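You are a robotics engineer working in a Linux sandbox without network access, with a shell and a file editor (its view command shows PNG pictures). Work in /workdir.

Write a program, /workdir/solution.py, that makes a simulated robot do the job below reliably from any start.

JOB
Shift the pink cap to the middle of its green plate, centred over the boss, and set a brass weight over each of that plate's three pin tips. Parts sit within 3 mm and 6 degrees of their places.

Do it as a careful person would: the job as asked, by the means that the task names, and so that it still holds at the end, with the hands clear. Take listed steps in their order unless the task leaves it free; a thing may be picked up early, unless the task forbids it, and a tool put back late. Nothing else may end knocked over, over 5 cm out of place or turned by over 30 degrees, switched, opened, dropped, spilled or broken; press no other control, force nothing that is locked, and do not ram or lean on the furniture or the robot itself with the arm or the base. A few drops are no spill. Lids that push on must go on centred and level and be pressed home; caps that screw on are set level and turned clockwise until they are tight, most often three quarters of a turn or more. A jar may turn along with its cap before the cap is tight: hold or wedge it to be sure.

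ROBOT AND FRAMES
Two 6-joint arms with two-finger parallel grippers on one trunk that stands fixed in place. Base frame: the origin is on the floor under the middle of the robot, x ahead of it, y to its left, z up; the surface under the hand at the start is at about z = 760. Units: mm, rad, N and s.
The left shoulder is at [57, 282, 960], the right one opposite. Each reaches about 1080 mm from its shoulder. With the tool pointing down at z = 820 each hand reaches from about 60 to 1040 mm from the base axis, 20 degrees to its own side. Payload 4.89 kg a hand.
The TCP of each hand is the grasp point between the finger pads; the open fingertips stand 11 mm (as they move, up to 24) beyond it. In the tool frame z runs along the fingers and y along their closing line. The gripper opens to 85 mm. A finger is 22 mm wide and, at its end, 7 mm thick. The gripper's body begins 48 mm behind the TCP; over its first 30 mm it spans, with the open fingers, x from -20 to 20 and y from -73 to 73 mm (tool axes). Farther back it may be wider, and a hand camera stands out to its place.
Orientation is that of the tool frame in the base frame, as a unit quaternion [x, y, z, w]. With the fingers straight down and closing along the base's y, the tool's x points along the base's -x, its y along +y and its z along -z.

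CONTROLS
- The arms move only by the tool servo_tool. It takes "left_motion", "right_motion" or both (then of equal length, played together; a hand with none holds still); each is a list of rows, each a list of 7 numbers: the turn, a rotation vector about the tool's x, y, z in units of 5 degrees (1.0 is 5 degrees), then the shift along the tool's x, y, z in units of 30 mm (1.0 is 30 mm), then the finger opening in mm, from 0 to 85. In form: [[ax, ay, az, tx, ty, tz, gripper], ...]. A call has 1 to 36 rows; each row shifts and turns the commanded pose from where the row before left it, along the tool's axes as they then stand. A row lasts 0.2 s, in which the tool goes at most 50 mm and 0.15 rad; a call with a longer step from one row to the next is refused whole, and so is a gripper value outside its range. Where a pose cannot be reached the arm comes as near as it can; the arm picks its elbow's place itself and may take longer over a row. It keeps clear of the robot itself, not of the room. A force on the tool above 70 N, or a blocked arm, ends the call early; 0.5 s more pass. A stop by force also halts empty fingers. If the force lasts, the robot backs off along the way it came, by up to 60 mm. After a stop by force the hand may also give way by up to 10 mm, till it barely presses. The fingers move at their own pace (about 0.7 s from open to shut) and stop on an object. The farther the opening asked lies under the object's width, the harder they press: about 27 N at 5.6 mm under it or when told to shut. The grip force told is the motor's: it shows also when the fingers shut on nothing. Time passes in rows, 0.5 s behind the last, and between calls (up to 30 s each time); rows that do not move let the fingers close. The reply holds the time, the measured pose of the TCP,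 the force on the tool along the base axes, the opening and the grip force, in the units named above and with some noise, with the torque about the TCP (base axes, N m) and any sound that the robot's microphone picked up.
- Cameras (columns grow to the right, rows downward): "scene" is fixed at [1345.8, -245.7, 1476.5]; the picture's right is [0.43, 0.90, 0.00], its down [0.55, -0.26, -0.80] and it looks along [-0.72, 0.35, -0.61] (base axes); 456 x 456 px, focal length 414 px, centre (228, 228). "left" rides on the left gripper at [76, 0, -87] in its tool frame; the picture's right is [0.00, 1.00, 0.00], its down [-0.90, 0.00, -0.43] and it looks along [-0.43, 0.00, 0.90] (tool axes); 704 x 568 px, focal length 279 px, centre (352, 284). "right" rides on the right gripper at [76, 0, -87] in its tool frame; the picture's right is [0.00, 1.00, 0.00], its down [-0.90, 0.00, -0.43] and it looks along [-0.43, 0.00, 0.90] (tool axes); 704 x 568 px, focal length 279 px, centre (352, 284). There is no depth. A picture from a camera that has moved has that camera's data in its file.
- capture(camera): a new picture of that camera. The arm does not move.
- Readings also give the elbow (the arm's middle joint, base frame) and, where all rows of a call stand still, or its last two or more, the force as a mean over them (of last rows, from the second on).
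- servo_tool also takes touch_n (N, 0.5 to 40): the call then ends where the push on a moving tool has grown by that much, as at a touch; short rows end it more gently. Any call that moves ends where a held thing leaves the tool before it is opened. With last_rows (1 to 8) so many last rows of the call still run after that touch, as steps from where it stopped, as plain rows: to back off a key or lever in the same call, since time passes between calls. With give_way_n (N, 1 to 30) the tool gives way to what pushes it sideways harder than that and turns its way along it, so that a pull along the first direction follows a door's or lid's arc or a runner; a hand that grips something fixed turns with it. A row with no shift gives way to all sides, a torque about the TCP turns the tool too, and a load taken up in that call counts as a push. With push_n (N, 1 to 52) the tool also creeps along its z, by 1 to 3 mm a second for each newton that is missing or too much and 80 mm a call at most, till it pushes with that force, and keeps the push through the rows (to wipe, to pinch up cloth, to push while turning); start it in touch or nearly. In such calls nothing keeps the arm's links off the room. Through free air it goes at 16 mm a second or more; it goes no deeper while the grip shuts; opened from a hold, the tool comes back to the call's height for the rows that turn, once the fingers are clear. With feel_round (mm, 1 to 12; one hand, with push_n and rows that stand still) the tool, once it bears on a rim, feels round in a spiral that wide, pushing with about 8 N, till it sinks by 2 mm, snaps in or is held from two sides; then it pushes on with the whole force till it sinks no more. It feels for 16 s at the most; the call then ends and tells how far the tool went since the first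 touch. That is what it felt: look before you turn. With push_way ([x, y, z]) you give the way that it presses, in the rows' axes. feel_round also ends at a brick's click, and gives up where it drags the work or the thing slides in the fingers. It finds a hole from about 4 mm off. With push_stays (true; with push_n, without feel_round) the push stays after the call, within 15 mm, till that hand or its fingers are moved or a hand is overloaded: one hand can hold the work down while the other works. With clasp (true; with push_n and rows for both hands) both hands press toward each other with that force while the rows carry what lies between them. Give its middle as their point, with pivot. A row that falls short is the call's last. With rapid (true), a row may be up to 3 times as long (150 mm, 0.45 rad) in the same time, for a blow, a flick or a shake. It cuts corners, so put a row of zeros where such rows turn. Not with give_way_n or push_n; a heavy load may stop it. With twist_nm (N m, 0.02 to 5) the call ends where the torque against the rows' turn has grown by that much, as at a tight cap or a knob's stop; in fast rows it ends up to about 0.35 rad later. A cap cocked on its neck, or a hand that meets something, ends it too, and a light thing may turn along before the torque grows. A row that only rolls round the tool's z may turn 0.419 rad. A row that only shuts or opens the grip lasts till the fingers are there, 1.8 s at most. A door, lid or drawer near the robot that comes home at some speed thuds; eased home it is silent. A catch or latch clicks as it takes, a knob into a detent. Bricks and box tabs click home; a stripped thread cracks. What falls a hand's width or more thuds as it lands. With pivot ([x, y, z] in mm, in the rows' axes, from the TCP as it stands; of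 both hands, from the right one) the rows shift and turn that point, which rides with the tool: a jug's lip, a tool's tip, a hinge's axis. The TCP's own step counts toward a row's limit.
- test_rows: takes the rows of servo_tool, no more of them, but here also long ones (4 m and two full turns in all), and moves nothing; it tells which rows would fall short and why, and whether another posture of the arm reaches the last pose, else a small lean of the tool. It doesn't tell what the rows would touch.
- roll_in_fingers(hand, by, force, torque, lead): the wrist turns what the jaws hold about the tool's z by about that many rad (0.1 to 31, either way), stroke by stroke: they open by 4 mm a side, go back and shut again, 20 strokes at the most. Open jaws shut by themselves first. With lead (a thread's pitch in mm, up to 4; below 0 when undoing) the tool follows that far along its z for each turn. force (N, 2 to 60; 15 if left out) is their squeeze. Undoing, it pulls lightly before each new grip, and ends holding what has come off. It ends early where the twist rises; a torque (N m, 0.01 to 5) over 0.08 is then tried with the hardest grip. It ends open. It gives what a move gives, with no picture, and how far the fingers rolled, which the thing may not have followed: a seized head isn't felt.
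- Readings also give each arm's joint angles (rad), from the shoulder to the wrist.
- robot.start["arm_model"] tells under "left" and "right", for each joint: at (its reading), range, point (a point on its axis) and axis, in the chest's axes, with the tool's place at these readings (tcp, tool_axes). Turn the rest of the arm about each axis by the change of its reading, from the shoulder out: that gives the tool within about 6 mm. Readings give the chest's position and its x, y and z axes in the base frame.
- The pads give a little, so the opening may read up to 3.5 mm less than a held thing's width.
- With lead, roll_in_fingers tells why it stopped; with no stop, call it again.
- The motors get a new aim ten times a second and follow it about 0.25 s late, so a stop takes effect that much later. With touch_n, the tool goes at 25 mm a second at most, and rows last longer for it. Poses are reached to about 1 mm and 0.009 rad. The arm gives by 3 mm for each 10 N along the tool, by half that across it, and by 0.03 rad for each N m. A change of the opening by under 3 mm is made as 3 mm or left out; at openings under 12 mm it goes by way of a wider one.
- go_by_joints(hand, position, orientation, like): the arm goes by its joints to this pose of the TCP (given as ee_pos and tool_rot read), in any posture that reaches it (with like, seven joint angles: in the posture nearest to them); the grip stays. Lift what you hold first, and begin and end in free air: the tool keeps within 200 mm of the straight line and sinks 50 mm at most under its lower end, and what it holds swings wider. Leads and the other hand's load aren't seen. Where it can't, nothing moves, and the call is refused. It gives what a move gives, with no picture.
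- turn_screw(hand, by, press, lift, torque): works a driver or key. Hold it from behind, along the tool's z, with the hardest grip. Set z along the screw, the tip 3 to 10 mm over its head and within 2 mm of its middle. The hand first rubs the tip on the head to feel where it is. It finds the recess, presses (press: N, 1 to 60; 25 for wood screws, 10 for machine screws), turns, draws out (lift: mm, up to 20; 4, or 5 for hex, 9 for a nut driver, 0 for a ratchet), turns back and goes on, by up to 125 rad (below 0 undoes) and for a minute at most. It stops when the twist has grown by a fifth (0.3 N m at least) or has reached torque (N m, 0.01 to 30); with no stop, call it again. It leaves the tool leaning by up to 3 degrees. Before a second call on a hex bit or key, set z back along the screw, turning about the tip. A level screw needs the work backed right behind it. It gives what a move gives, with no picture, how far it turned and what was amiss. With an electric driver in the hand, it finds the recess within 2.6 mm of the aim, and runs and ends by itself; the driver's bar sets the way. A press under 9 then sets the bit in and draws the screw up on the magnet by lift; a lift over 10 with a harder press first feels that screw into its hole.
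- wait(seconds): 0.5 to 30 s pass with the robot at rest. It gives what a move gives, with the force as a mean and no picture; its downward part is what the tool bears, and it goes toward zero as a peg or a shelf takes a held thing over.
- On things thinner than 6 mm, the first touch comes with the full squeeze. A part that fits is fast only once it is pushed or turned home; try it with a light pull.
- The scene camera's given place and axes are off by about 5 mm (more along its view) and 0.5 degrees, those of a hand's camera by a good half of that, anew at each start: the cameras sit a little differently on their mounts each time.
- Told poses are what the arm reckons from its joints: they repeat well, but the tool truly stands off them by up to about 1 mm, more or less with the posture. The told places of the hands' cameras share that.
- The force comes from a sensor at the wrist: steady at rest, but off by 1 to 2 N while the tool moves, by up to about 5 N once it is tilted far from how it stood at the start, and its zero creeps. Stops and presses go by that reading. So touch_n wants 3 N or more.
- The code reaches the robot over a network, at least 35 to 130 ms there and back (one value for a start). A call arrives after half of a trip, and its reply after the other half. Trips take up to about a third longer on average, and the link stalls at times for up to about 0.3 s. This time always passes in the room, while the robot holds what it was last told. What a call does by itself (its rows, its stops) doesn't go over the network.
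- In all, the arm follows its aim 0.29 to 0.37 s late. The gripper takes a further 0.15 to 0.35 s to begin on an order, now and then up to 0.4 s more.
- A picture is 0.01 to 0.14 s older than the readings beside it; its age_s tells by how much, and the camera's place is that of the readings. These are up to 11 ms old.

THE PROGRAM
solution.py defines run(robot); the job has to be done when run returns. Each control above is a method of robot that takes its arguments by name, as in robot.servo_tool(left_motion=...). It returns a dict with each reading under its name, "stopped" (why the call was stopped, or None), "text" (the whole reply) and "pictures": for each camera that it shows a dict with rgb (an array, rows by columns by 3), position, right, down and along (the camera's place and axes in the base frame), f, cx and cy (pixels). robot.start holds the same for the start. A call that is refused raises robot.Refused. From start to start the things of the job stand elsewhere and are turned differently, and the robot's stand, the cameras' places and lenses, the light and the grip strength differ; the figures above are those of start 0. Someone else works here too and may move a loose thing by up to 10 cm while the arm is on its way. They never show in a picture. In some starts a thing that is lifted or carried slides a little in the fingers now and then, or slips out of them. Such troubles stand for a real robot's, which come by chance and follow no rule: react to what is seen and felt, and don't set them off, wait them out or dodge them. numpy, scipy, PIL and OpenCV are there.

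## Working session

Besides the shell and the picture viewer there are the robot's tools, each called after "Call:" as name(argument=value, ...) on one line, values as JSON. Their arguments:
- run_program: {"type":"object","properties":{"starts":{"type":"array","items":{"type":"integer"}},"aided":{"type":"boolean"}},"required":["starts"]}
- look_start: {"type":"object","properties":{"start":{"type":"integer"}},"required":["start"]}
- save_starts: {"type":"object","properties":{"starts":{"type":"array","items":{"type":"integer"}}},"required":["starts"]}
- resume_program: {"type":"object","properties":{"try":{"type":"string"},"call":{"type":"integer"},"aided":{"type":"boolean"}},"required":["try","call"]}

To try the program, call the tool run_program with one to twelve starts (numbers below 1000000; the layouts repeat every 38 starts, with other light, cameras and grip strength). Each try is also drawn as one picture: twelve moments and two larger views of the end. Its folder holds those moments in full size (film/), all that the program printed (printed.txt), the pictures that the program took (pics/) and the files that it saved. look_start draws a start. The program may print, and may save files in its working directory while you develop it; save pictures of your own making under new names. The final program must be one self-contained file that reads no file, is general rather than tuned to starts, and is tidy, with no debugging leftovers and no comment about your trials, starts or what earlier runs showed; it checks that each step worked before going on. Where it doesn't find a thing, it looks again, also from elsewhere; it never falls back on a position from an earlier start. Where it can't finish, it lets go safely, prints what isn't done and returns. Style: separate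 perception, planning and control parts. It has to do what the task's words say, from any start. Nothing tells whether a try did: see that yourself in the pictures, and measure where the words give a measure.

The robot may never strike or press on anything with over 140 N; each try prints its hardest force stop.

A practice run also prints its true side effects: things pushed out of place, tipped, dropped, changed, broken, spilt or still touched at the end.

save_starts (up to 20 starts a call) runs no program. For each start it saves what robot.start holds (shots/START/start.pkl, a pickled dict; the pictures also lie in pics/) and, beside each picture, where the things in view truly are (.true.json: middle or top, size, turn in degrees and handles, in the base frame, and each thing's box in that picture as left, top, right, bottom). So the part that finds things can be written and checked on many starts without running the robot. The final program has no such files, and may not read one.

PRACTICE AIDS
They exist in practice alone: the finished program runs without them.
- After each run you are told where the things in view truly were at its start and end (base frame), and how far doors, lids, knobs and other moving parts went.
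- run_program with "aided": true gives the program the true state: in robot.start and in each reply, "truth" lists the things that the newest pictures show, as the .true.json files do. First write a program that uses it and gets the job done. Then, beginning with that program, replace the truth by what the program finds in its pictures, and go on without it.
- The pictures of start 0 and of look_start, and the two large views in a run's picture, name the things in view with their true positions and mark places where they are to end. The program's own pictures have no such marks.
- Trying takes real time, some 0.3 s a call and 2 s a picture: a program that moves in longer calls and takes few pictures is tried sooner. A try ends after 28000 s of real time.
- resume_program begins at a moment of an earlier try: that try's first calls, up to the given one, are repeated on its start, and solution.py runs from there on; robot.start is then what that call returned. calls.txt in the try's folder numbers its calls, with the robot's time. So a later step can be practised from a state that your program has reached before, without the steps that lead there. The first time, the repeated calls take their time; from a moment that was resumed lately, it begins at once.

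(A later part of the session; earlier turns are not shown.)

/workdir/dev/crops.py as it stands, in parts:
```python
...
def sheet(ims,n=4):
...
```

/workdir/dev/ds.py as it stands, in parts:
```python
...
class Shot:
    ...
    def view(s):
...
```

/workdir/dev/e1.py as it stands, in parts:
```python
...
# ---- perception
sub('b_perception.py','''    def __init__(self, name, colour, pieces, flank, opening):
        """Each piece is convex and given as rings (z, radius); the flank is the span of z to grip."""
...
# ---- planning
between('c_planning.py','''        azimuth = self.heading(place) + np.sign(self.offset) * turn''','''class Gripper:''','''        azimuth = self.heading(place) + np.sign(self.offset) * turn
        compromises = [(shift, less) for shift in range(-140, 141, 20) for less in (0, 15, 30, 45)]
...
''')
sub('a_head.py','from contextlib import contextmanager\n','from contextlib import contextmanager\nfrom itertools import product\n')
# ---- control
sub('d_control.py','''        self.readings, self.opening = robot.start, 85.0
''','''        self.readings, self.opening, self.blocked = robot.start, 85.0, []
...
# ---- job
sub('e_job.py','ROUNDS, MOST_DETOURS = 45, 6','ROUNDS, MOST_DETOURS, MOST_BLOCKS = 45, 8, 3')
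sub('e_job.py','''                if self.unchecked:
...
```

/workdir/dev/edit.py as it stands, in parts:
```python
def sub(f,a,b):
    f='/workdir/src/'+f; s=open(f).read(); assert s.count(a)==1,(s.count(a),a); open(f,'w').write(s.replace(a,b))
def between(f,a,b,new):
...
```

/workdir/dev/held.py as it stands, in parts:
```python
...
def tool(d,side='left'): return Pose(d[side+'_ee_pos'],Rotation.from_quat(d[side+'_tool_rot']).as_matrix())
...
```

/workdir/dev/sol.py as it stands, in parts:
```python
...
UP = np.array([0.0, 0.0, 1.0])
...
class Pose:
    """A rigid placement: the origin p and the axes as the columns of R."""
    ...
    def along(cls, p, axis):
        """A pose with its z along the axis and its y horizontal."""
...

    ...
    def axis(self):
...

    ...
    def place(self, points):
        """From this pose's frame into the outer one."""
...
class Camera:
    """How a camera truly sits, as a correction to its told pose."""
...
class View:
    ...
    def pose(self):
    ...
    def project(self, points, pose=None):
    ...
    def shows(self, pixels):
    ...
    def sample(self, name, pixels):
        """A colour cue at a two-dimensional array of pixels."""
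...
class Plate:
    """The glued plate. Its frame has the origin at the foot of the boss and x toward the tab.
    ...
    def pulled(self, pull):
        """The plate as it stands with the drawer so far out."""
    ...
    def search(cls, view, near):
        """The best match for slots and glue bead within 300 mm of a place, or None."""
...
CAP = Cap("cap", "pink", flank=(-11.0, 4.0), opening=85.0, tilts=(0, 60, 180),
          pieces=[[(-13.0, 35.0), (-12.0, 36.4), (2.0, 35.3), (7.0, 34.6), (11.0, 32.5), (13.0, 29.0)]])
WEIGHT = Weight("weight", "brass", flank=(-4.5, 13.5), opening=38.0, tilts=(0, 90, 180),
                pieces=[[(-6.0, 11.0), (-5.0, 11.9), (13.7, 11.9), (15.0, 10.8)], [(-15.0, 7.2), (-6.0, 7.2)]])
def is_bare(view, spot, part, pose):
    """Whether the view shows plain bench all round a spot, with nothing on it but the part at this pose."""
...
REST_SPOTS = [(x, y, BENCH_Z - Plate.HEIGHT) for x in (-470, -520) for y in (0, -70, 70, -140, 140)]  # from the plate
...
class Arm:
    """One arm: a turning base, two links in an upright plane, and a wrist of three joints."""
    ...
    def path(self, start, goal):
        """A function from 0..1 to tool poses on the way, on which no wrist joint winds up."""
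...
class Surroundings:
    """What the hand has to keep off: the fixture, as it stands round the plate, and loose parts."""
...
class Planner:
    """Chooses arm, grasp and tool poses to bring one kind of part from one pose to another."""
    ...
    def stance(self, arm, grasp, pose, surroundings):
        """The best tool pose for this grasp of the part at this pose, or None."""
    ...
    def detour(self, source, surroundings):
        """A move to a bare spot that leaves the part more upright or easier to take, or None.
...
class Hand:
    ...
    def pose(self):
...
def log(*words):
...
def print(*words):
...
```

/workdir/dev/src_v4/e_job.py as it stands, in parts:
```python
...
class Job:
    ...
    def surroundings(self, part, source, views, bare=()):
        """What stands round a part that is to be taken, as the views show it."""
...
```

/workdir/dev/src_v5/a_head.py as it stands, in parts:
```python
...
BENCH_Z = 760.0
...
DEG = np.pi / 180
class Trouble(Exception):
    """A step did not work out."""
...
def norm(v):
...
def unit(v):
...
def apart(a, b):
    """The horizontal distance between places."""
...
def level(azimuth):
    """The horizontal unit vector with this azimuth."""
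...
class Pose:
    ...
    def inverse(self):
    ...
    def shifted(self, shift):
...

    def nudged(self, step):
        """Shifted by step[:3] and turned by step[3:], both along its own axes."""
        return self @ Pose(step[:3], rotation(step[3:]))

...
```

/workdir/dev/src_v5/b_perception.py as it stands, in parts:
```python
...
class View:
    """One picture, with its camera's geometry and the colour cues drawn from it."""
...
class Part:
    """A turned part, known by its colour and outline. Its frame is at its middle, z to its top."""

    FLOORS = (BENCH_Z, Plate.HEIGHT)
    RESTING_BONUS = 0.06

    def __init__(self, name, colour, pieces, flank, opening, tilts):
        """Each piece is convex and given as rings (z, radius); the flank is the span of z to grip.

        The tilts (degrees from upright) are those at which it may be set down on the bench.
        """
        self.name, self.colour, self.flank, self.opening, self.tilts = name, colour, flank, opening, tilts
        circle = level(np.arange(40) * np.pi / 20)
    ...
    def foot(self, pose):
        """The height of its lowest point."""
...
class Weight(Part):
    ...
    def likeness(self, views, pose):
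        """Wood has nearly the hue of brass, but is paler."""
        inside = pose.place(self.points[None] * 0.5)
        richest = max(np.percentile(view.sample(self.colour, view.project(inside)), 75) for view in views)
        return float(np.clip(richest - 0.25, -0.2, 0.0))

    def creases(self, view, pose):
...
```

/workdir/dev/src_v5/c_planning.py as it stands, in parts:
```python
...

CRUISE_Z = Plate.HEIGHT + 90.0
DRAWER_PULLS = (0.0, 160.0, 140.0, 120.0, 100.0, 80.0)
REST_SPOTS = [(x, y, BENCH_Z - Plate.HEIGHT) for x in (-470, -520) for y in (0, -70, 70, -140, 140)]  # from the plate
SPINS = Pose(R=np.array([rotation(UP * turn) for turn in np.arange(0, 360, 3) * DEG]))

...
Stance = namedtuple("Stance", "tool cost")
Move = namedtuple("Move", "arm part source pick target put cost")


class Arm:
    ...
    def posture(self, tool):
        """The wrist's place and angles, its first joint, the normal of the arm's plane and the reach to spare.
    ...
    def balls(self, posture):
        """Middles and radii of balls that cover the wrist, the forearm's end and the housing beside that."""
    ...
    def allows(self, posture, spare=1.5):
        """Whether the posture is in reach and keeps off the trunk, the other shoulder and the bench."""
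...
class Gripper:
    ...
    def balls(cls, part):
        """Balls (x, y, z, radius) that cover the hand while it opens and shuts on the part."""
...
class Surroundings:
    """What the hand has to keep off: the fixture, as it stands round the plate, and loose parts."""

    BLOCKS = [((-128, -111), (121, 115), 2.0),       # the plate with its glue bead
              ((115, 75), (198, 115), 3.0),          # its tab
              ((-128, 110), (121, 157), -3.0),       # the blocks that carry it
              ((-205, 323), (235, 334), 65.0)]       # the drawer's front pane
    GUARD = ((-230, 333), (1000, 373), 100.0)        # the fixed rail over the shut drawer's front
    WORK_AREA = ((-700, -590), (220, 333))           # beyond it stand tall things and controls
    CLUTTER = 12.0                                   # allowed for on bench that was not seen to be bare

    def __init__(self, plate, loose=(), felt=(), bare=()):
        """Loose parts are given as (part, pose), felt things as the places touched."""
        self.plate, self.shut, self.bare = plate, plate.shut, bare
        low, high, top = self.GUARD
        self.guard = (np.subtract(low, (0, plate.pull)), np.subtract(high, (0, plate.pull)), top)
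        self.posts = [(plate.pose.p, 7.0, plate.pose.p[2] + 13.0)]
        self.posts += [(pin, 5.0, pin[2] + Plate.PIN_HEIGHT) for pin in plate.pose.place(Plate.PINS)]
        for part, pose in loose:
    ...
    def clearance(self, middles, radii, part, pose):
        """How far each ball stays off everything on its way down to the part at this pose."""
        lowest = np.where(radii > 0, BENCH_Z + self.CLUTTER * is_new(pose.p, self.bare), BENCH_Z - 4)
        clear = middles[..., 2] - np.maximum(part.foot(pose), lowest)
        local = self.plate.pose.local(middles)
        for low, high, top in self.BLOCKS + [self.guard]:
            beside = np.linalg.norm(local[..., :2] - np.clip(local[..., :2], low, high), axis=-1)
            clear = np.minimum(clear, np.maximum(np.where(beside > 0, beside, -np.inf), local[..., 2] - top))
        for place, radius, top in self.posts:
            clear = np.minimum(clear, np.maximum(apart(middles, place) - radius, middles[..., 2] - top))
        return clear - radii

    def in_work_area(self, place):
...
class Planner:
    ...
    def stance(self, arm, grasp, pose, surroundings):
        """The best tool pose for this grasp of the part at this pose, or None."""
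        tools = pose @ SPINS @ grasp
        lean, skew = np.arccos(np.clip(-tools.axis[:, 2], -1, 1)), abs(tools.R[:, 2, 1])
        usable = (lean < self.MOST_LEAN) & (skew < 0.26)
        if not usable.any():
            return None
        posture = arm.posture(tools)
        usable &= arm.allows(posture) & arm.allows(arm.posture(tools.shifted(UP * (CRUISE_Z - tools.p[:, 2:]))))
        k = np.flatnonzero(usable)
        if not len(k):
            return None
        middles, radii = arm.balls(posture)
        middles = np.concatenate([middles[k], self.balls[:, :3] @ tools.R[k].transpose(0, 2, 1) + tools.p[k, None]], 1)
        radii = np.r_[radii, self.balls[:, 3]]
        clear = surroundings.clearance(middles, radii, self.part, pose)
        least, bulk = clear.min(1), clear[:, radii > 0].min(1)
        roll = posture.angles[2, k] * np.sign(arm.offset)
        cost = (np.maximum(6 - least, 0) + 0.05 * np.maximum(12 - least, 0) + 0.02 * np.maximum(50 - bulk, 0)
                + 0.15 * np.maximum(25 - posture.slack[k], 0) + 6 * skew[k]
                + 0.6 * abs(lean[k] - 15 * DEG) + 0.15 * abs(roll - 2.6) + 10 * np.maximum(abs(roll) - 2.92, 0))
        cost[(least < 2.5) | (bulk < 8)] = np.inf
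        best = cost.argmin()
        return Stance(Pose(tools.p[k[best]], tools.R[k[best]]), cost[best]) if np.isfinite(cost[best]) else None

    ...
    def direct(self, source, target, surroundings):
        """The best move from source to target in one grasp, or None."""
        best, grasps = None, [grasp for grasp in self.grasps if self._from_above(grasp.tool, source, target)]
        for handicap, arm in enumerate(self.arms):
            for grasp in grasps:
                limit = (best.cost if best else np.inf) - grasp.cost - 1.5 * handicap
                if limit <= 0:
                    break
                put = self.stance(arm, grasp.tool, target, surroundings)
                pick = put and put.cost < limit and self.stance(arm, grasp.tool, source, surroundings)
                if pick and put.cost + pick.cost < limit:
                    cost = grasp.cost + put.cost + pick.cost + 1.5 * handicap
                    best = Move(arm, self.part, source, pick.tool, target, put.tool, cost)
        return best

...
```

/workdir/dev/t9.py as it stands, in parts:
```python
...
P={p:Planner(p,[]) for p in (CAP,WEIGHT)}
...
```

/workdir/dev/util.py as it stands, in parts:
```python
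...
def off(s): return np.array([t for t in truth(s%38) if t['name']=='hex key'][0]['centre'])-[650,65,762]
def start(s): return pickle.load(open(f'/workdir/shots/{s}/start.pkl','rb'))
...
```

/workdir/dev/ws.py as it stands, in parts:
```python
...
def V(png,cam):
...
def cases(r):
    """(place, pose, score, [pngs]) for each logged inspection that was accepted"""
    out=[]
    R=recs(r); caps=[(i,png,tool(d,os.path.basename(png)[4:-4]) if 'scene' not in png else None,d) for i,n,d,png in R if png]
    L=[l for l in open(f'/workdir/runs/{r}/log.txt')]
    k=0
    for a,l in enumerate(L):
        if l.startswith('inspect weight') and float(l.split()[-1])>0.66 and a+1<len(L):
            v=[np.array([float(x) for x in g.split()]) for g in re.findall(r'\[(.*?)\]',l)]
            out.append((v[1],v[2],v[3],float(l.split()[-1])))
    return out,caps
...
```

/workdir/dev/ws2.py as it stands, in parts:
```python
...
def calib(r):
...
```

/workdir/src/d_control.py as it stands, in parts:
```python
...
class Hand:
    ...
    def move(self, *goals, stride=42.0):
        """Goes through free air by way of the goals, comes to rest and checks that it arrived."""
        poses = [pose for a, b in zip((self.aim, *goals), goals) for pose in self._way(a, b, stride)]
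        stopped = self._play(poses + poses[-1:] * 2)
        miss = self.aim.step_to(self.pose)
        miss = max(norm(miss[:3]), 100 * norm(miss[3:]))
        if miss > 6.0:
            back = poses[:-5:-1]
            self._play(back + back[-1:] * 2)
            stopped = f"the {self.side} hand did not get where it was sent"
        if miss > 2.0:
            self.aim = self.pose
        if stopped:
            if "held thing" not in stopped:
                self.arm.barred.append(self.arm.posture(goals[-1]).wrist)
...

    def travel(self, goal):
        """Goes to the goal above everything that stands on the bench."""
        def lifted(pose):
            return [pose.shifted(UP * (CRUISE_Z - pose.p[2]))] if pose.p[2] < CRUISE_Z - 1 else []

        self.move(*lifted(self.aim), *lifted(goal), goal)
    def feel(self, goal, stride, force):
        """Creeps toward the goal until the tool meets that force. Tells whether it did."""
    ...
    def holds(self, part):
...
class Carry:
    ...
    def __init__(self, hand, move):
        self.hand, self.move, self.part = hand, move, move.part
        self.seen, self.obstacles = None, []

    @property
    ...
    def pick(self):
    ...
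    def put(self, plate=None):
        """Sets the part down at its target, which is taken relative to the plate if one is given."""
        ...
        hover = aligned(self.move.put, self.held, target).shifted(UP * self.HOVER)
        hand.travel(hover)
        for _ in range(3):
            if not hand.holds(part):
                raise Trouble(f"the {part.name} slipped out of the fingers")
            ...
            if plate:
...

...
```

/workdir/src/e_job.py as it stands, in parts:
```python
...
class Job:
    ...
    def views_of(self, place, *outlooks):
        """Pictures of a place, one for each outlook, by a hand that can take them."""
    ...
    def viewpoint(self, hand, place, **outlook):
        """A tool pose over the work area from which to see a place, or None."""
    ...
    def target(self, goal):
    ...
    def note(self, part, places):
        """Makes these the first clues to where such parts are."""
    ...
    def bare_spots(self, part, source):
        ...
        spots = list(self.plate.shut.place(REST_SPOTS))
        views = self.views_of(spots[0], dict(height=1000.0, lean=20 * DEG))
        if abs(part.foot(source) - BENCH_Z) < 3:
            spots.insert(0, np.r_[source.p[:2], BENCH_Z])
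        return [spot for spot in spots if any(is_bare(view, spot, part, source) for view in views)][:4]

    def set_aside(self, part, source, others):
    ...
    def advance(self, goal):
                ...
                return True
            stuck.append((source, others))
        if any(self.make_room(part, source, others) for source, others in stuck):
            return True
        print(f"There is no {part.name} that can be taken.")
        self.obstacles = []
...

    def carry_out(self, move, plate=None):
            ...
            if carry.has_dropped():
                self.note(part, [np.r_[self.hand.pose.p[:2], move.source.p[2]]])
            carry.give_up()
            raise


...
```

```bash
cd /workdir/dev; cat > t30.py <<'E'
from util import *
st=start(10); arms=[Arm(st,h) for h in ('left','right')]; P=Planner(WEIGHT,arms)
for pull in (0,100):
  plate=Plate(Pose((981.26,274.62,801.77))).pulled(pull)
  src=Pose.along(np.array([1081.51,172.6+pull,821.28]),np.array([-.21,.47,-.86]))
  S=Surroundings(plate,[(CAP,plate.pose@Pose(UP*13))],(),list(plate.shut.place(REST_SPOTS))[:4])
  t=time.time(); ok=[(g,P.stance(a,g.tool,src,S),a.side) for g in P.grasps for a in arms]; ok=[o for o in ok if o[1]]
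  print(pull,len(P.grasps),len(ok),[(o[2],o[0].tool.axis.round(2),o[1].tool.axis,round(o[1].cost,1)) for o in ok[:6]],time.time()-t)
  print(P.detour(src,S))
E
python t30.py; cat t9.py
```

```text
0 2648 64 [('left', array([-0.98,  0.  ,  0.17]), array([ 0.44, -0.62, -0.65]), np.float64(8.8)), ('left', array([-0.98,  0.  ,  0.17]), array([ 0.53, -0.56, -0.64]), np.float64(6.6)), ('left', array([-0.91,  0.  ,  0.42]), array([ 0.5 , -0.33, -0.8 ]), np.float64(8.4)), ('left', array([-0.94,  0.  ,  0.34]), array([ 0.54, -0.39, -0.74]), np.float64(7.1)), ('left', array([0.91, 0.  , 0.42]), array([ 0.5 , -0.33, -0.8 ]), np.float64(9.2)), ('left', array([-0.97,  0.  ,  0.26]), array([ 0.54, -0.48, -0.69]), np.float64(6.5))] 1.1611559391021729
Move(arm=<sol.Arm object at 0x7f8d4f8092b0>, part=<sol.Weight object at 0x7f8d3e70be00>, source=<sol.Pose object at 0x7f8d3deba210>, pick=<sol.Pose object at 0x7f8d3bd0ca70>, target=<sol.Pose object at 0x7f8d3bd0dc10>, put=<sol.Pose object at 0x7f8d3bd0e150>, cost=np.float64(6.82417911217124))
100 2648 109 [('left', array([-0.91,  0.  ,  0.42]), array([ 0.43, -0.39, -0.81]), np.float64(7.8)), ('left', array([-0.94,  0.  ,  0.34]), array([ 0.43, -0.48, -0.77]), np.float64(7.7)), ('left', array([0.94, 0.  , 0.34]), array([ 0.43, -0.48, -0.77]), np.float64(8.6)), ('left', array([0.91, 0.  , 0.42]), array([ 0.43, -0.39, -0.81]), np.float64(8.7)), ('left', array([-0.97,  0.  ,  0.26]), array([ 0.42, -0.56, -0.71]), np.float64(8.0)), ('left', array([-0.98,  0.  ,  0.17]), array([ 0.53, -0.56, -0.64]), np.float64(5.6))] 1.354848861694336
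Move(arm=<sol.Arm object at 0x7f8d4f8092b0>, part=<sol.Weight object at 0x7f8d3e70be00>, source=<sol.Pose object at 0x7f8d3dec2bd0>, pick=<sol.Pose object at 0x7f8d3dec73b0>, target=<sol.Pose object at 0x7f8d3dec59d0>, put=<sol.Pose object at 0x7f8d3dec6e10>, cost=np.float64(5.73869143549385))
from util import *
import sys
P={p:Planner(p,[]) for p in (CAP,WEIGHT)}
def d(T): return (round(np.degrees(np.arctan2(T.R[1,0],T.R[0,0]))),round(np.degrees(np.arcsin(T.R[2,0]))))
def one(s):
    st=start(s); arms=[Arm(st,h) for h in ('left','right')]; pl=Plate(Pose(np.array([981.5,224.5,802])+off(s)))
    ws=[np.array(t['centre']) for t in truth(s) if t['name']=='brass weight']; cap=[t for t in truth(s) if t['name']=='pink cap'][0]
    done=[]; out=f'{s} '
    for g,src in zip(GOALS,[Pose.along(cap['centre'],UP if cap['tilt']<90 else -UP)]+[Pose(w) for w in ws]):
        p=P[g.part]; p.arms=arms; tg=pl.pose@Pose(g.place+UP*g.part.half_height)
        L=done+[(WEIGHT,Pose(w)) for w in ws if apart(w,src.p)>1]
        if not p.reaches(Pose(pl.pose.place([-470,0,-42+g.part.half_height])),tg,Surroundings(pl,L)): out+='| DRAWER '; continue
        for k in range(4):
            t=time.time(); m=p.direct(src,tg,Surroundings(pl,L)) or p.detour(src,Surroundings(pl,L,(),[pl.pose.place([-470,y,-42]) for y in (0,-70,70)]))
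            if not m: out+='| none '; break
            out+=f"| {g.part.name[0]}{m.arm.side[0]} {m.cost:.1f} t{np.degrees(angle(m.target.axis,UP)):.0f} {d(m.pick)}{d(m.put)} s{m.arm.posture(m.put).slack:.0f} "
            if m.target is tg: break
            src=m.target if m.target.axis[2]<.3 else g.part.resting(m.target.p,UP,BENCH_Z)
        done.append((g.part,tg))
    return out.replace(', ',',')
if __name__=='__main__':
    from multiprocessing import Pool
    for o in Pool(os.cpu_count()).imap(one,list(map(int,sys.argv[1:])) or range(38)): print(o)
```

```bash
cd /workdir/dev; grep -n -A6 '1081.51' ../runs/026_start200/log.txt | cut -c1-150; python tr.py 026_start200 111 117 | cut -c1-100; cat > /tmp/c.py <<'E'
from ws2 import *
side,cam,pose,caps,o=calib('026_start200'); plate=Plate(pose)
src=Pose.along(np.array([1081.51,172.6,821.28]),np.array([-.21,.47,-.86]))
for c in caps:
    if c[2] is not None and c[2].p[2]>990:
        v=V(c[1],cam); print(c[0],c[1],[is_bare(v,s,WEIGHT,src) for s in plate.shut.place(REST_SPOTS)])
E
PYTHONPATH=.:$PYTHONPATH python /tmp/c.py
```

```text
50:inspect weight [1077.88  180.94  816.77] [1080.74  173.42  820.  ] [1081.51  172.6   821.28] [-0.21  0.47 -0.86] 0.89
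51-inspect weight [669.46 -11.28 775.3 ] [603.84 -63.78 780.  ] [604.1  -64.28 775.2 ] [ 0. -0.  1.] 1.05
52-neighbour weight [ 649.75 -238.    764.  ] 179.62 [ 649.59 -248.14  754.11] 0.22
53-neighbour weight [541.73  88.5  776.  ] 165.02 [545.46  89.18 775.13] 0.72
54-move left 2.16 [1077.88  180.94  816.77] [-0.  0.  1.] pick [606.77 -54.3  792.86] [-0.18 -0.68 -0.71] [-0.18 -0.68  0.71] put [ 0.59 -0.39 -0.71] 
55-pick weight [-0.04 -0.08 -0.06] held [-4.38  0.99 20.65] planned [-5.24 -0.02 19.73] 23.7 31.2
56-Trouble: stopped in row 8 (left hand): the held thing left the tool.
111 servo l [931. 139. 892.] [ 0.4  -0.29 -0.87] [ 0.71 -0.51  0.5 ] el [ 399.  380. 1213.] j [ 745.
     138_left.png
113 servo l [ 457.  329. 1002.] [ 0.29 -0.18 -0.94] [ 0.81 -0.48  0.34] el [ -90.  371. 1355.] j [ 2
     141_left.png
115 servo l [705. 149. 892.] [ 0.28 -0.41 -0.87] [ 0.5  -0.71  0.5 ] el [ 262.  400. 1333.] j [ 542.
     143_left.png
117 servo l [508.  12. 892.] [ 0.29 -0.41 -0.86] [ 0.5  -0.71  0.5 ] el [ 181.  361. 1363.] j [ 356.
3 /workdir/runs/026_start200/pics/004_left.png [False, False, False, False, False, False, False, False, False, False]
17 /workdir/runs/026_start200/pics/022_left.png [False, False, False, False, False, True, False, False, False, False]
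114 /workdir/runs/026_start200/pics/141_left.png [False, False, False, False, False, False, False, False, False, False]
```

View /workdir/runs/026_start200/pics/141_left.png

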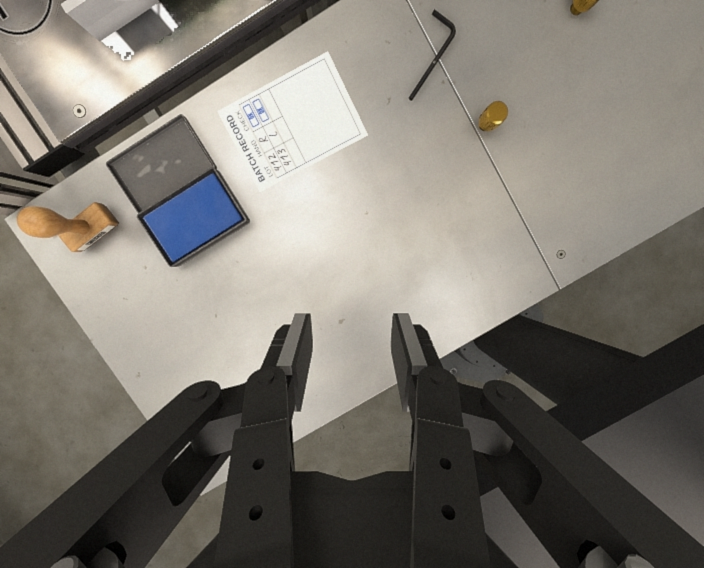

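```bash
cd /workdir/dev; cat > t31.py <<'E'
from ws import *
def edges(view,spot):
    xs, ys = np.arange(-190, 171, 2.0), np.arange(-300, 301, 2.0)
    pixels = view.project(spot + np.stack(np.meshgrid(xs, ys, [0.0]), -1)[:, :, 0])
    light = cv2.medianBlur(view.sample("light", pixels), 5)
    e = cv2.morphologyEx(light, cv2.MORPH_GRADIENT, np.ones((3, 3))) > 0.15
    im=view.sample('rgb',pixels)[...,::-1].astype('u1').copy(); im[e]=(0,0,255); im[~view.shows(pixels)]=(255,0,0)
    cv2.rectangle(im,(55,85),(135,215),(0,255,0),1); return im
ims=[]
for d in sorted(glob.glob('/workdir/runs/02[3-6]*')):
    r=os.path.basename(d); o,caps=cases(r)
    p=np.array([float(x) for x in re.search(r'\[(.*?)\]',open(d+'/log.txt').readline()).group(1).split()])
    for c in caps:
        if c[2] is not None and c[2].p[2]>990 and abs(c[2].axis[2]+.94)<.02 and abs(c[2].p[0]-p[0]+520)<90:
            v=V(c[1],Camera()); S=Pose(p).place(REST_SPOTS)
            b=[int(is_bare(v,s,WEIGHT,Pose(p))) for s in S]; print(r,c[0],p.round(0),b)
            if len(ims)<16: ims.append(edges(v,S[0]))
sheet(ims,8)
E
python t31.py
```

```text
023_start171 45 [881. 123. 803.] [0, 0, 0, 0, 0, 0, 0, 0, 1, 0]
023_start178 17 [880.  74. 801.] [0, 1, 0, 0, 0, 1, 1, 1, 1, 0]
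024_start194 48 [1032.  125.  803.] [1, 0, 0, 0, 0, 1, 0, 1, 0, 1]
024_start194 58 [1032.  125.  803.] [1, 0, 0, 0, 0, 1, 0, 1, 0, 1]
024_start194 76 [1032.  125.  803.] [0, 0, 0, 0, 0, 0, 0, 0, 0, 0]
024_start194 94 [1032.  125.  803.] [0, 0, 0, 0, 0, 0, 0, 0, 0, 0]
024_start194 112 [1032.  125.  803.] [0, 0, 0, 0, 0, 0, 0, 0, 0, 0]
024_start194 130 [1032.  125.  803.] [0, 0, 0, 0, 0, 0, 0, 0, 0, 0]
024_start194 148 [1032.  125.  803.] [0, 0, 0, 0, 0, 0, 0, 0, 0, 0]
024_start194 166 [1032.  125.  803.] [0, 0, 0, 0, 0, 0, 0, 0, 0, 0]
024_start194 184 [1032.  125.  803.] [0, 0, 0, 0, 0, 0, 0, 0, 0, 0]
024_start194 202 [1032.  125.  803.] [0, 0, 0, 0, 0, 0, 0, 0, 0, 0]
024_start194 220 [1032.  125.  803.] [0, 0, 0, 0, 0, 0, 0, 0, 0, 0]
024_start194 238 [1032.  125.  803.] [0, 0, 0, 0, 0, 0, 0, 0, 0, 0]
024_start194 256 [1032.  125.  803.] [0, 0, 0, 0, 0, 0, 0, 0, 0, 0]
024_start194 274 [1032.  125.  803.] [0, 0, 0, 0, 0, 0, 0, 0, 0, 0]
024_start194 292 [1032.  125.  803.] [0, 0, 0, 0, 0, 0, 0, 0, 0, 0]
026_start196 167 [881.  75. 803.] [0, 1, 0, 0, 0, 0, 0, 0, 1, 0]
026_start196 182 [881.  75. 803.] [0, 1, 0, 0, 0, 0, 0, 0, 1, 0]
026_start196 218 [881.  75. 803.] [0, 1, 0, 0, 0, 0, 1, 0, 1, 0]
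026_start196 236 [881.  75. 803.] [0, 1, 0, 0, 0, 0, 0, 0, 1, 0]
026_start196 252 [881.  75. 803.] [0, 1, 0, 0, 0, 0, 0, 0, 1, 0]
026_start196 283 [881.  75. 803.] [0, 1, 0, 0, 0, 0, 0, 0, 1, 0]
026_start196 292 [881.  75. 803.] [0, 1, 0, 0, 0, 0, 0, 0, 1, 0]
026_start196 328 [881.  75. 803.] [0, 1, 0, 0, 0, 0, 0, 0, 1, 0]
026_start200 17 [981. 275. 802.] [0, 0, 0, 0, 0, 1, 0, 0, 0, 0]
026_start200 114 [981. 275. 802.] [0, 0, 0, 0, 0, 0, 0, 0, 0, 0]
026_start203 17 [981. 124. 801.] [1, 1, 0, 0, 0, 1, 1, 1, 0, 0]
026_start205 17 [983. 123. 802.] [0, 1, 0, 0, 0, 1, 1, 0, 1, 0]
```

View /tmp/a.png

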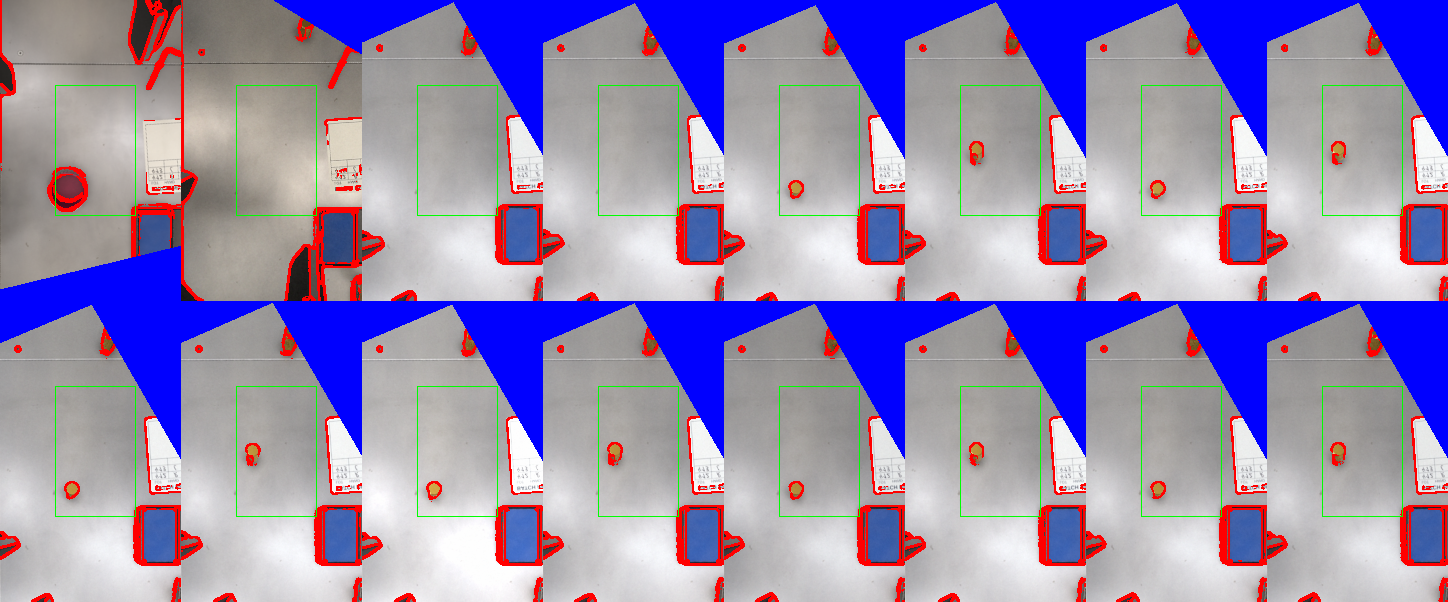

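```bash
cd /workdir; cat dev/edit.py; cat > /tmp/e.py <<'E'
import re
def sub(p,old,new):
    p='/workdir/src/'+p; s=open(p).read(); assert s.count(old)==1,(p,old,s.count(old)); open(p,'w').write(s.replace(old,new))
B,C,D,J='b_perception.py','c_planning.py','d_control.py','e_job.py'

# ---- perception
sub(B,'''    FLOORS = (BENCH_Z, Plate.HEIGHT)
''','''    FLOORS = (BENCH_Z, BENCH_Z + 4.7, Plate.HEIGHT)  # the bench, a plate lying on it, the glued plate
''')
sub(B,'''        """Wood has nearly the hue of brass, but is paler."""
        inside = pose.place(self.points[None] * 0.5)
        richest = max(np.percentile(view.sample(self.colour, view.project(inside)), 75) for view in views)
        return float(np.clip(richest - 0.25, -0.2, 0.0))
''','''        """Wood has nearly the hue of brass, but is paler; and the end in sight has to be the right one."""
        inside = pose.place(self.points[None] * 0.5)
        richest = max(np.percentile(view.sample(self.colour, view.project(inside)), 75) for view in views)
        ends = [self._end_suits(view, pose) for view in views]
        return float(np.clip(richest - 0.25, -0.2, 0.0)) - 0.3 * (False in ends and True not in ends)

    def _end_suits(self, view, pose):
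        """Whether the end in sight is plain if it is the top, and not if it has the bore. None from the side."""
        facing = unit(view.pose.p - pose.p) @ pose.axis
        rings = np.multiply.outer((1.5, 3.0, 4.5, 6.0), level(np.arange(24) * np.pi / 12))
        light = view.sample("light", view.project(pose.place(rings + UP * np.sign(facing) * self.half_height)))
        return bool((light.std() < 0.15) == (facing > 0)) if abs(facing) > 0.45 else None
''')

# ---- planning
sub(C,'''CRUISE_Z = Plate.HEIGHT + 90.0
''','''CRUISE_Z = Plate.HEIGHT + 90.0
LOW_Z = BENCH_Z + 85.0  # a part carried at this height just clears what lies on the bench
''')
sub(C,'''REST_SPOTS = [(x, y, BENCH_Z - Plate.HEIGHT) for x in (-470, -520) for y in (0, -70, 70, -140, 140)]  # from the plate
''','''REST_SPOTS = [(x, y, BENCH_Z - Plate.HEIGHT)  # from the plate
              for x in (-480, -520, -560) for y in (0, -50, 50, -100, 100, -150, 150)]
''')
sub(C,'''    WORK_AREA = ((-700, -590), (220, 333))           # beyond it stand tall things and controls
    CLUTTER = 12.0                                   # allowed for on bench that was not seen to be bare
''','''    ENDS = [((-700, 215), (-255, 900), 40.0),        # the bench's ends, with tall things and controls
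            ((-700, -1200), (400, -690), 150.0)]
    WORK_AREA = ((-700, -590), (220, 333))           # where a part can be fetched from
    SLOT_X = -235.0                                  # the bench ends here, with a slot before the drawer
    CLUTTER = 12.0                                   # allowed for on bench that was not seen to be bare
''')
sub(C,'''        clear = middles[..., 2] - np.maximum(part.foot(pose), lowest)
        local = self.plate.pose.local(middles)
        for low, high, top in self.BLOCKS + [self.guard]:
            beside = np.linalg.norm(local[..., :2] - np.clip(local[..., :2], low, high), axis=-1)
            clear = np.minimum(clear, np.maximum(np.where(beside > 0, beside, -np.inf), local[..., 2] - top))
        for place, radius, top in self.posts:
            clear = np.minimum(clear, np.maximum(apart(middles, place) - radius, middles[..., 2] - top))
        return clear - radii
''','''        clear = np.minimum(middles[..., 2] - np.maximum(part.foot(pose), lowest),
                           self._off(self.BLOCKS + [self.guard], self.plate.pose.local(middles)))
        for place, radius, top in self.posts:
            clear = np.minimum(clear, np.maximum(apart(middles, place) - radius, middles[..., 2] - top))
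        return clear - radii

    @staticmethod
    def _off(blocks, points):
        """How far each point stays beside or above all of the blocks."""
        gaps = []
        for low, high, top in blocks:
            beside = np.linalg.norm(points[..., :2] - np.clip(points[..., :2], low, high), axis=-1)
            gaps.append(np.maximum(np.where(beside > 0, beside, -np.inf), points[..., 2] - top))
        return np.min(gaps, axis=0)

    def admits(self, arm, posture):
        """Whether the arm can take the posture and stays off the things at the bench's ends."""
        middles, radii = arm.balls(posture)
        return arm.allows(posture) & (self._off(self.ENDS, self.shut.local(middles)) > radii + 8).all(-1)

    def way(self, arm, pick, put):
        """Tool poses from over the pick to over the put, such that a part that slips out stays on the bench.

        They keep low over the bench, and cross the slot by the shortest way.
        """
        on_bench = [self.shut.local(tool.p)[0] < self.SLOT_X for tool in (pick, put)]
        if all(on_bench):
            return [pick.at_height(LOW_Z), put.at_height(LOW_Z)]
        start, goal = pick.at_height(CRUISE_Z), put.at_height(CRUISE_Z)
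        gate = self.plate.pose.place((self.SLOT_X - 45, np.clip(self.plate.pose.local(pick.p)[1], -50, 50), 0.0))
        share = apart(pick.p, gate) / (apart(pick.p, gate) + apart(gate, put.p))
        gate = Pose(gate, arm.path(start, goal)(share).R).at_height(LOW_Z)
        if on_bench[0] and self.admits(arm, arm.posture(gate)):
            return [pick.at_height(LOW_Z), gate, gate.at_height(CRUISE_Z), goal]
        return [start, goal]
''')
sub(C,'''        usable &= arm.allows(posture) & arm.allows(arm.posture(tools.shifted(UP * (CRUISE_Z - tools.p[:, 2:]))))
''','''        usable &= surroundings.admits(arm, posture) & arm.allows(arm.posture(tools.at_height(CRUISE_Z)))
''')
sub(C,'''Move = namedtuple("Move", "arm part source pick target put cost")
''','''Move = namedtuple("Move", "arm part source pick target put way cost")
''')
sub(C,'''                    best = Move(arm, self.part, source, pick.tool, target, put.tool, cost)
''','''                    way = surroundings.way(arm, pick.tool, put.tool)
                    best = Move(arm, self.part, source, pick.tool, target, put.tool, way, cost)
''')
sub('a_head.py','''    def nudged(self, step):
''','''    def at_height(self, z):
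        return self.shifted(UP * (z - self.p[..., 2:]))

    def nudged(self, step):
''')

# ---- control
sub(D,'''        if miss > 6.0:
''','''        if miss > 6.0 or "leant on" in self.readings["text"]:
''')
sub(D,'''            return [pose.shifted(UP * (CRUISE_Z - pose.p[2]))] if pose.p[2] < CRUISE_Z - 1 else []
''','''            return [pose.at_height(CRUISE_Z)] if pose.p[2] < CRUISE_Z - 1 else []
''')
sub(D,'''        hand.travel(hover)
        for _ in range(3):
''','''        hand.move(*self.move.way, stride=24.0)
        hand.move(hover.at_height(hand.aim.p[2]))
        if hand.feel(hover, stride=5.0, force=8.0) and hand.holds(part):
            self.blocked = True
            raise Trouble(f"something stands where the {part.name} is to go")
        hand.move(hover)
        for _ in range(3):
''')
sub(D,'''        self.seen, self.obstacles = None, []
''','''        self.seen, self.obstacles, self.blocked = None, [], False
''')

# ---- job
sub(J,'''        views = self.views_of(spots[0], dict(height=1000.0, lean=20 * DEG))
        if abs(part.foot(source) - BENCH_Z) < 3:
            spots.insert(0, np.r_[source.p[:2], BENCH_Z])
        return [spot for spot in spots if any(is_bare(view, spot, part, source) for view in views)][:4]
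''','''        middle = np.mean(spots, axis=0)
        if abs(part.foot(source) - BENCH_Z) < 3:
            spots.insert(0, np.r_[source.p[:2], BENCH_Z])
        for turn in 15, 90:
            views = self.views_of(middle, dict(height=1090.0, lean=5 * DEG, turn=turn * DEG))
            bare = [spot for spot in spots if any(is_bare(view, spot, part, source) for view in views)]
            log("bare", len(bare))
            if bare:
                return bare[:5]
        return []
''')
sub(J,'''            stuck.append((source, others))
''','''            stuck.append((source, others))
            if apart(source.p, self.target(goal).p) < 2 * part.radius + 10:
                break  # it leaves no room there for another one
''')
sub(J,'''                self.note(part, [np.r_[self.hand.pose.p[:2], move.source.p[2]]])
''','''                self.note(part, [np.r_[self.hand.pose.p[:2], move.source.p[2]]])
            if carry.blocked:
                self.note(WEIGHT, [move.target.p])
''')
E
python /tmp/e.py; sh dev/build.sh; cd dev; cat > /tmp/c.py <<'E'
from util import *
for s in (0,2,4,6,7,8,9,10,11,16,24):
    st=start(s); pl=Plate(Pose(np.array([981.5,224.5,802])+off(s))); S=pl.shut.place(REST_SPOTS); out=[]
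    for side in 'left','right':
        arm=Arm(st,side); T=Pose(st[side+'_ee_pos'],Rotation.from_quat(st[side+'_tool_rot']).as_matrix()); v=View(st['pictures'][side],Camera()); mount=T.inverse()@v.told
        for turn in 15,90:
            t=arm.viewpoint(mount,S.mean(0),height=1090.,lean=5*DEG,turn=turn*DEG)
            if not t: out.append(None); continue
            px=v.project(S[:,None]+np.array([(x,y,0) for x in(-80,80) for y in (-130,130)]),t@mount)
            out.append((side[0],turn,int((v.shows(px).all(1)&(px[...,1]<305).all(1)).sum()),t.p.round(0).tolist()))
    print(s,out)
E
PYTHONPATH=.:$PYTHONPATH python /tmp/c.py
```

```text
def sub(f,a,b):
    f='/workdir/src/'+f; s=open(f).read(); assert s.count(a)==1,(s.count(a),a); open(f,'w').write(s.replace(a,b))
def between(f,a,b,new):
    f='/workdir/src/'+f; s=open(f).read(); i=s.index(a); j=s.index(b,i) if b else len(s); open(f,'w').write(s[:i]+new+s[j:])
0 [('l', 15, 17, [425.0, 241.0, 1090.0]), ('l', 90, 6, [468.0, 265.0, 1090.0]), ('r', 15, 6, [444.0, 189.0, 1090.0]), ('r', 90, 9, [492.0, 198.0, 1090.0])]
2 [('l', 15, 13, [426.0, 196.0, 1090.0]), ('l', 90, 6, [473.0, 214.0, 1090.0]), ('r', 15, 6, [442.0, 139.0, 1090.0]), ('r', 90, 8, [490.0, 147.0, 1090.0])]
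4 [('l', 15, 12, [479.0, 148.0, 1090.0]), ('l', 90, 6, [526.0, 162.0, 1090.0]), ('r', 15, 6, [487.0, 91.0, 1090.0]), ('r', 90, 7, [538.0, 92.0, 1090.0])]
6 [('l', 15, 8, [335.0, 104.0, 1090.0]), ('l', 90, 6, [383.0, 108.0, 1090.0]), ('r', 15, 6, [342.0, 39.0, 1090.0]), ('r', 90, 8, [390.0, 46.0, 1090.0])]
7 [('l', 15, 9, [331.0, 151.0, 1090.0]), ('l', 90, 6, [380.0, 161.0, 1090.0]), ('r', 15, 6, [344.0, 88.0, 1090.0]), ('r', 90, 9, [392.0, 98.0, 1090.0])]
8 [('l', 15, 9, [431.0, 100.0, 1090.0]), ('l', 90, 6, [478.0, 111.0, 1090.0]), ('r', 15, 6, [438.0, 42.0, 1090.0]), ('r', 90, 7, [487.0, 43.0, 1090.0])]
9 [('l', 15, 12, [329.0, 196.0, 1090.0]), ('l', 90, 6, [374.0, 211.0, 1090.0]), ('r', 15, 6, [344.0, 137.0, 1090.0]), ('r', 90, 9, [393.0, 148.0, 1090.0])]
10 [('l', 15, 19, [423.0, 285.0, 1090.0]), ('l', 90, 6, [462.0, 314.0, 1090.0]), ('r', 15, 5, [444.0, 238.0, 1090.0]), ('r', 90, 9, [492.0, 248.0, 1090.0])]
11 [('l', 15, 12, [327.0, 198.0, 1090.0]), ('l', 90, 6, [376.0, 214.0, 1090.0]), ('r', 15, 6, [345.0, 137.0, 1090.0]), ('r', 90, 9, [394.0, 149.0, 1090.0])]
16 [('l', 15, 19, [423.0, 286.0, 1090.0]), ('l', 90, 6, [463.0, 314.0, 1090.0]), ('r', 15, 6, [444.0, 238.0, 1090.0]), ('r', 90, 9, [493.0, 248.0, 1090.0])]
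24 [('l', 15, 17, [474.0, 239.0, 1090.0]), ('l', 90, 6, [516.0, 265.0, 1090.0]), ('r', 15, 6, [492.0, 190.0, 1090.0]), ('r', 90, 8, [540.0, 196.0, 1090.0])]
```

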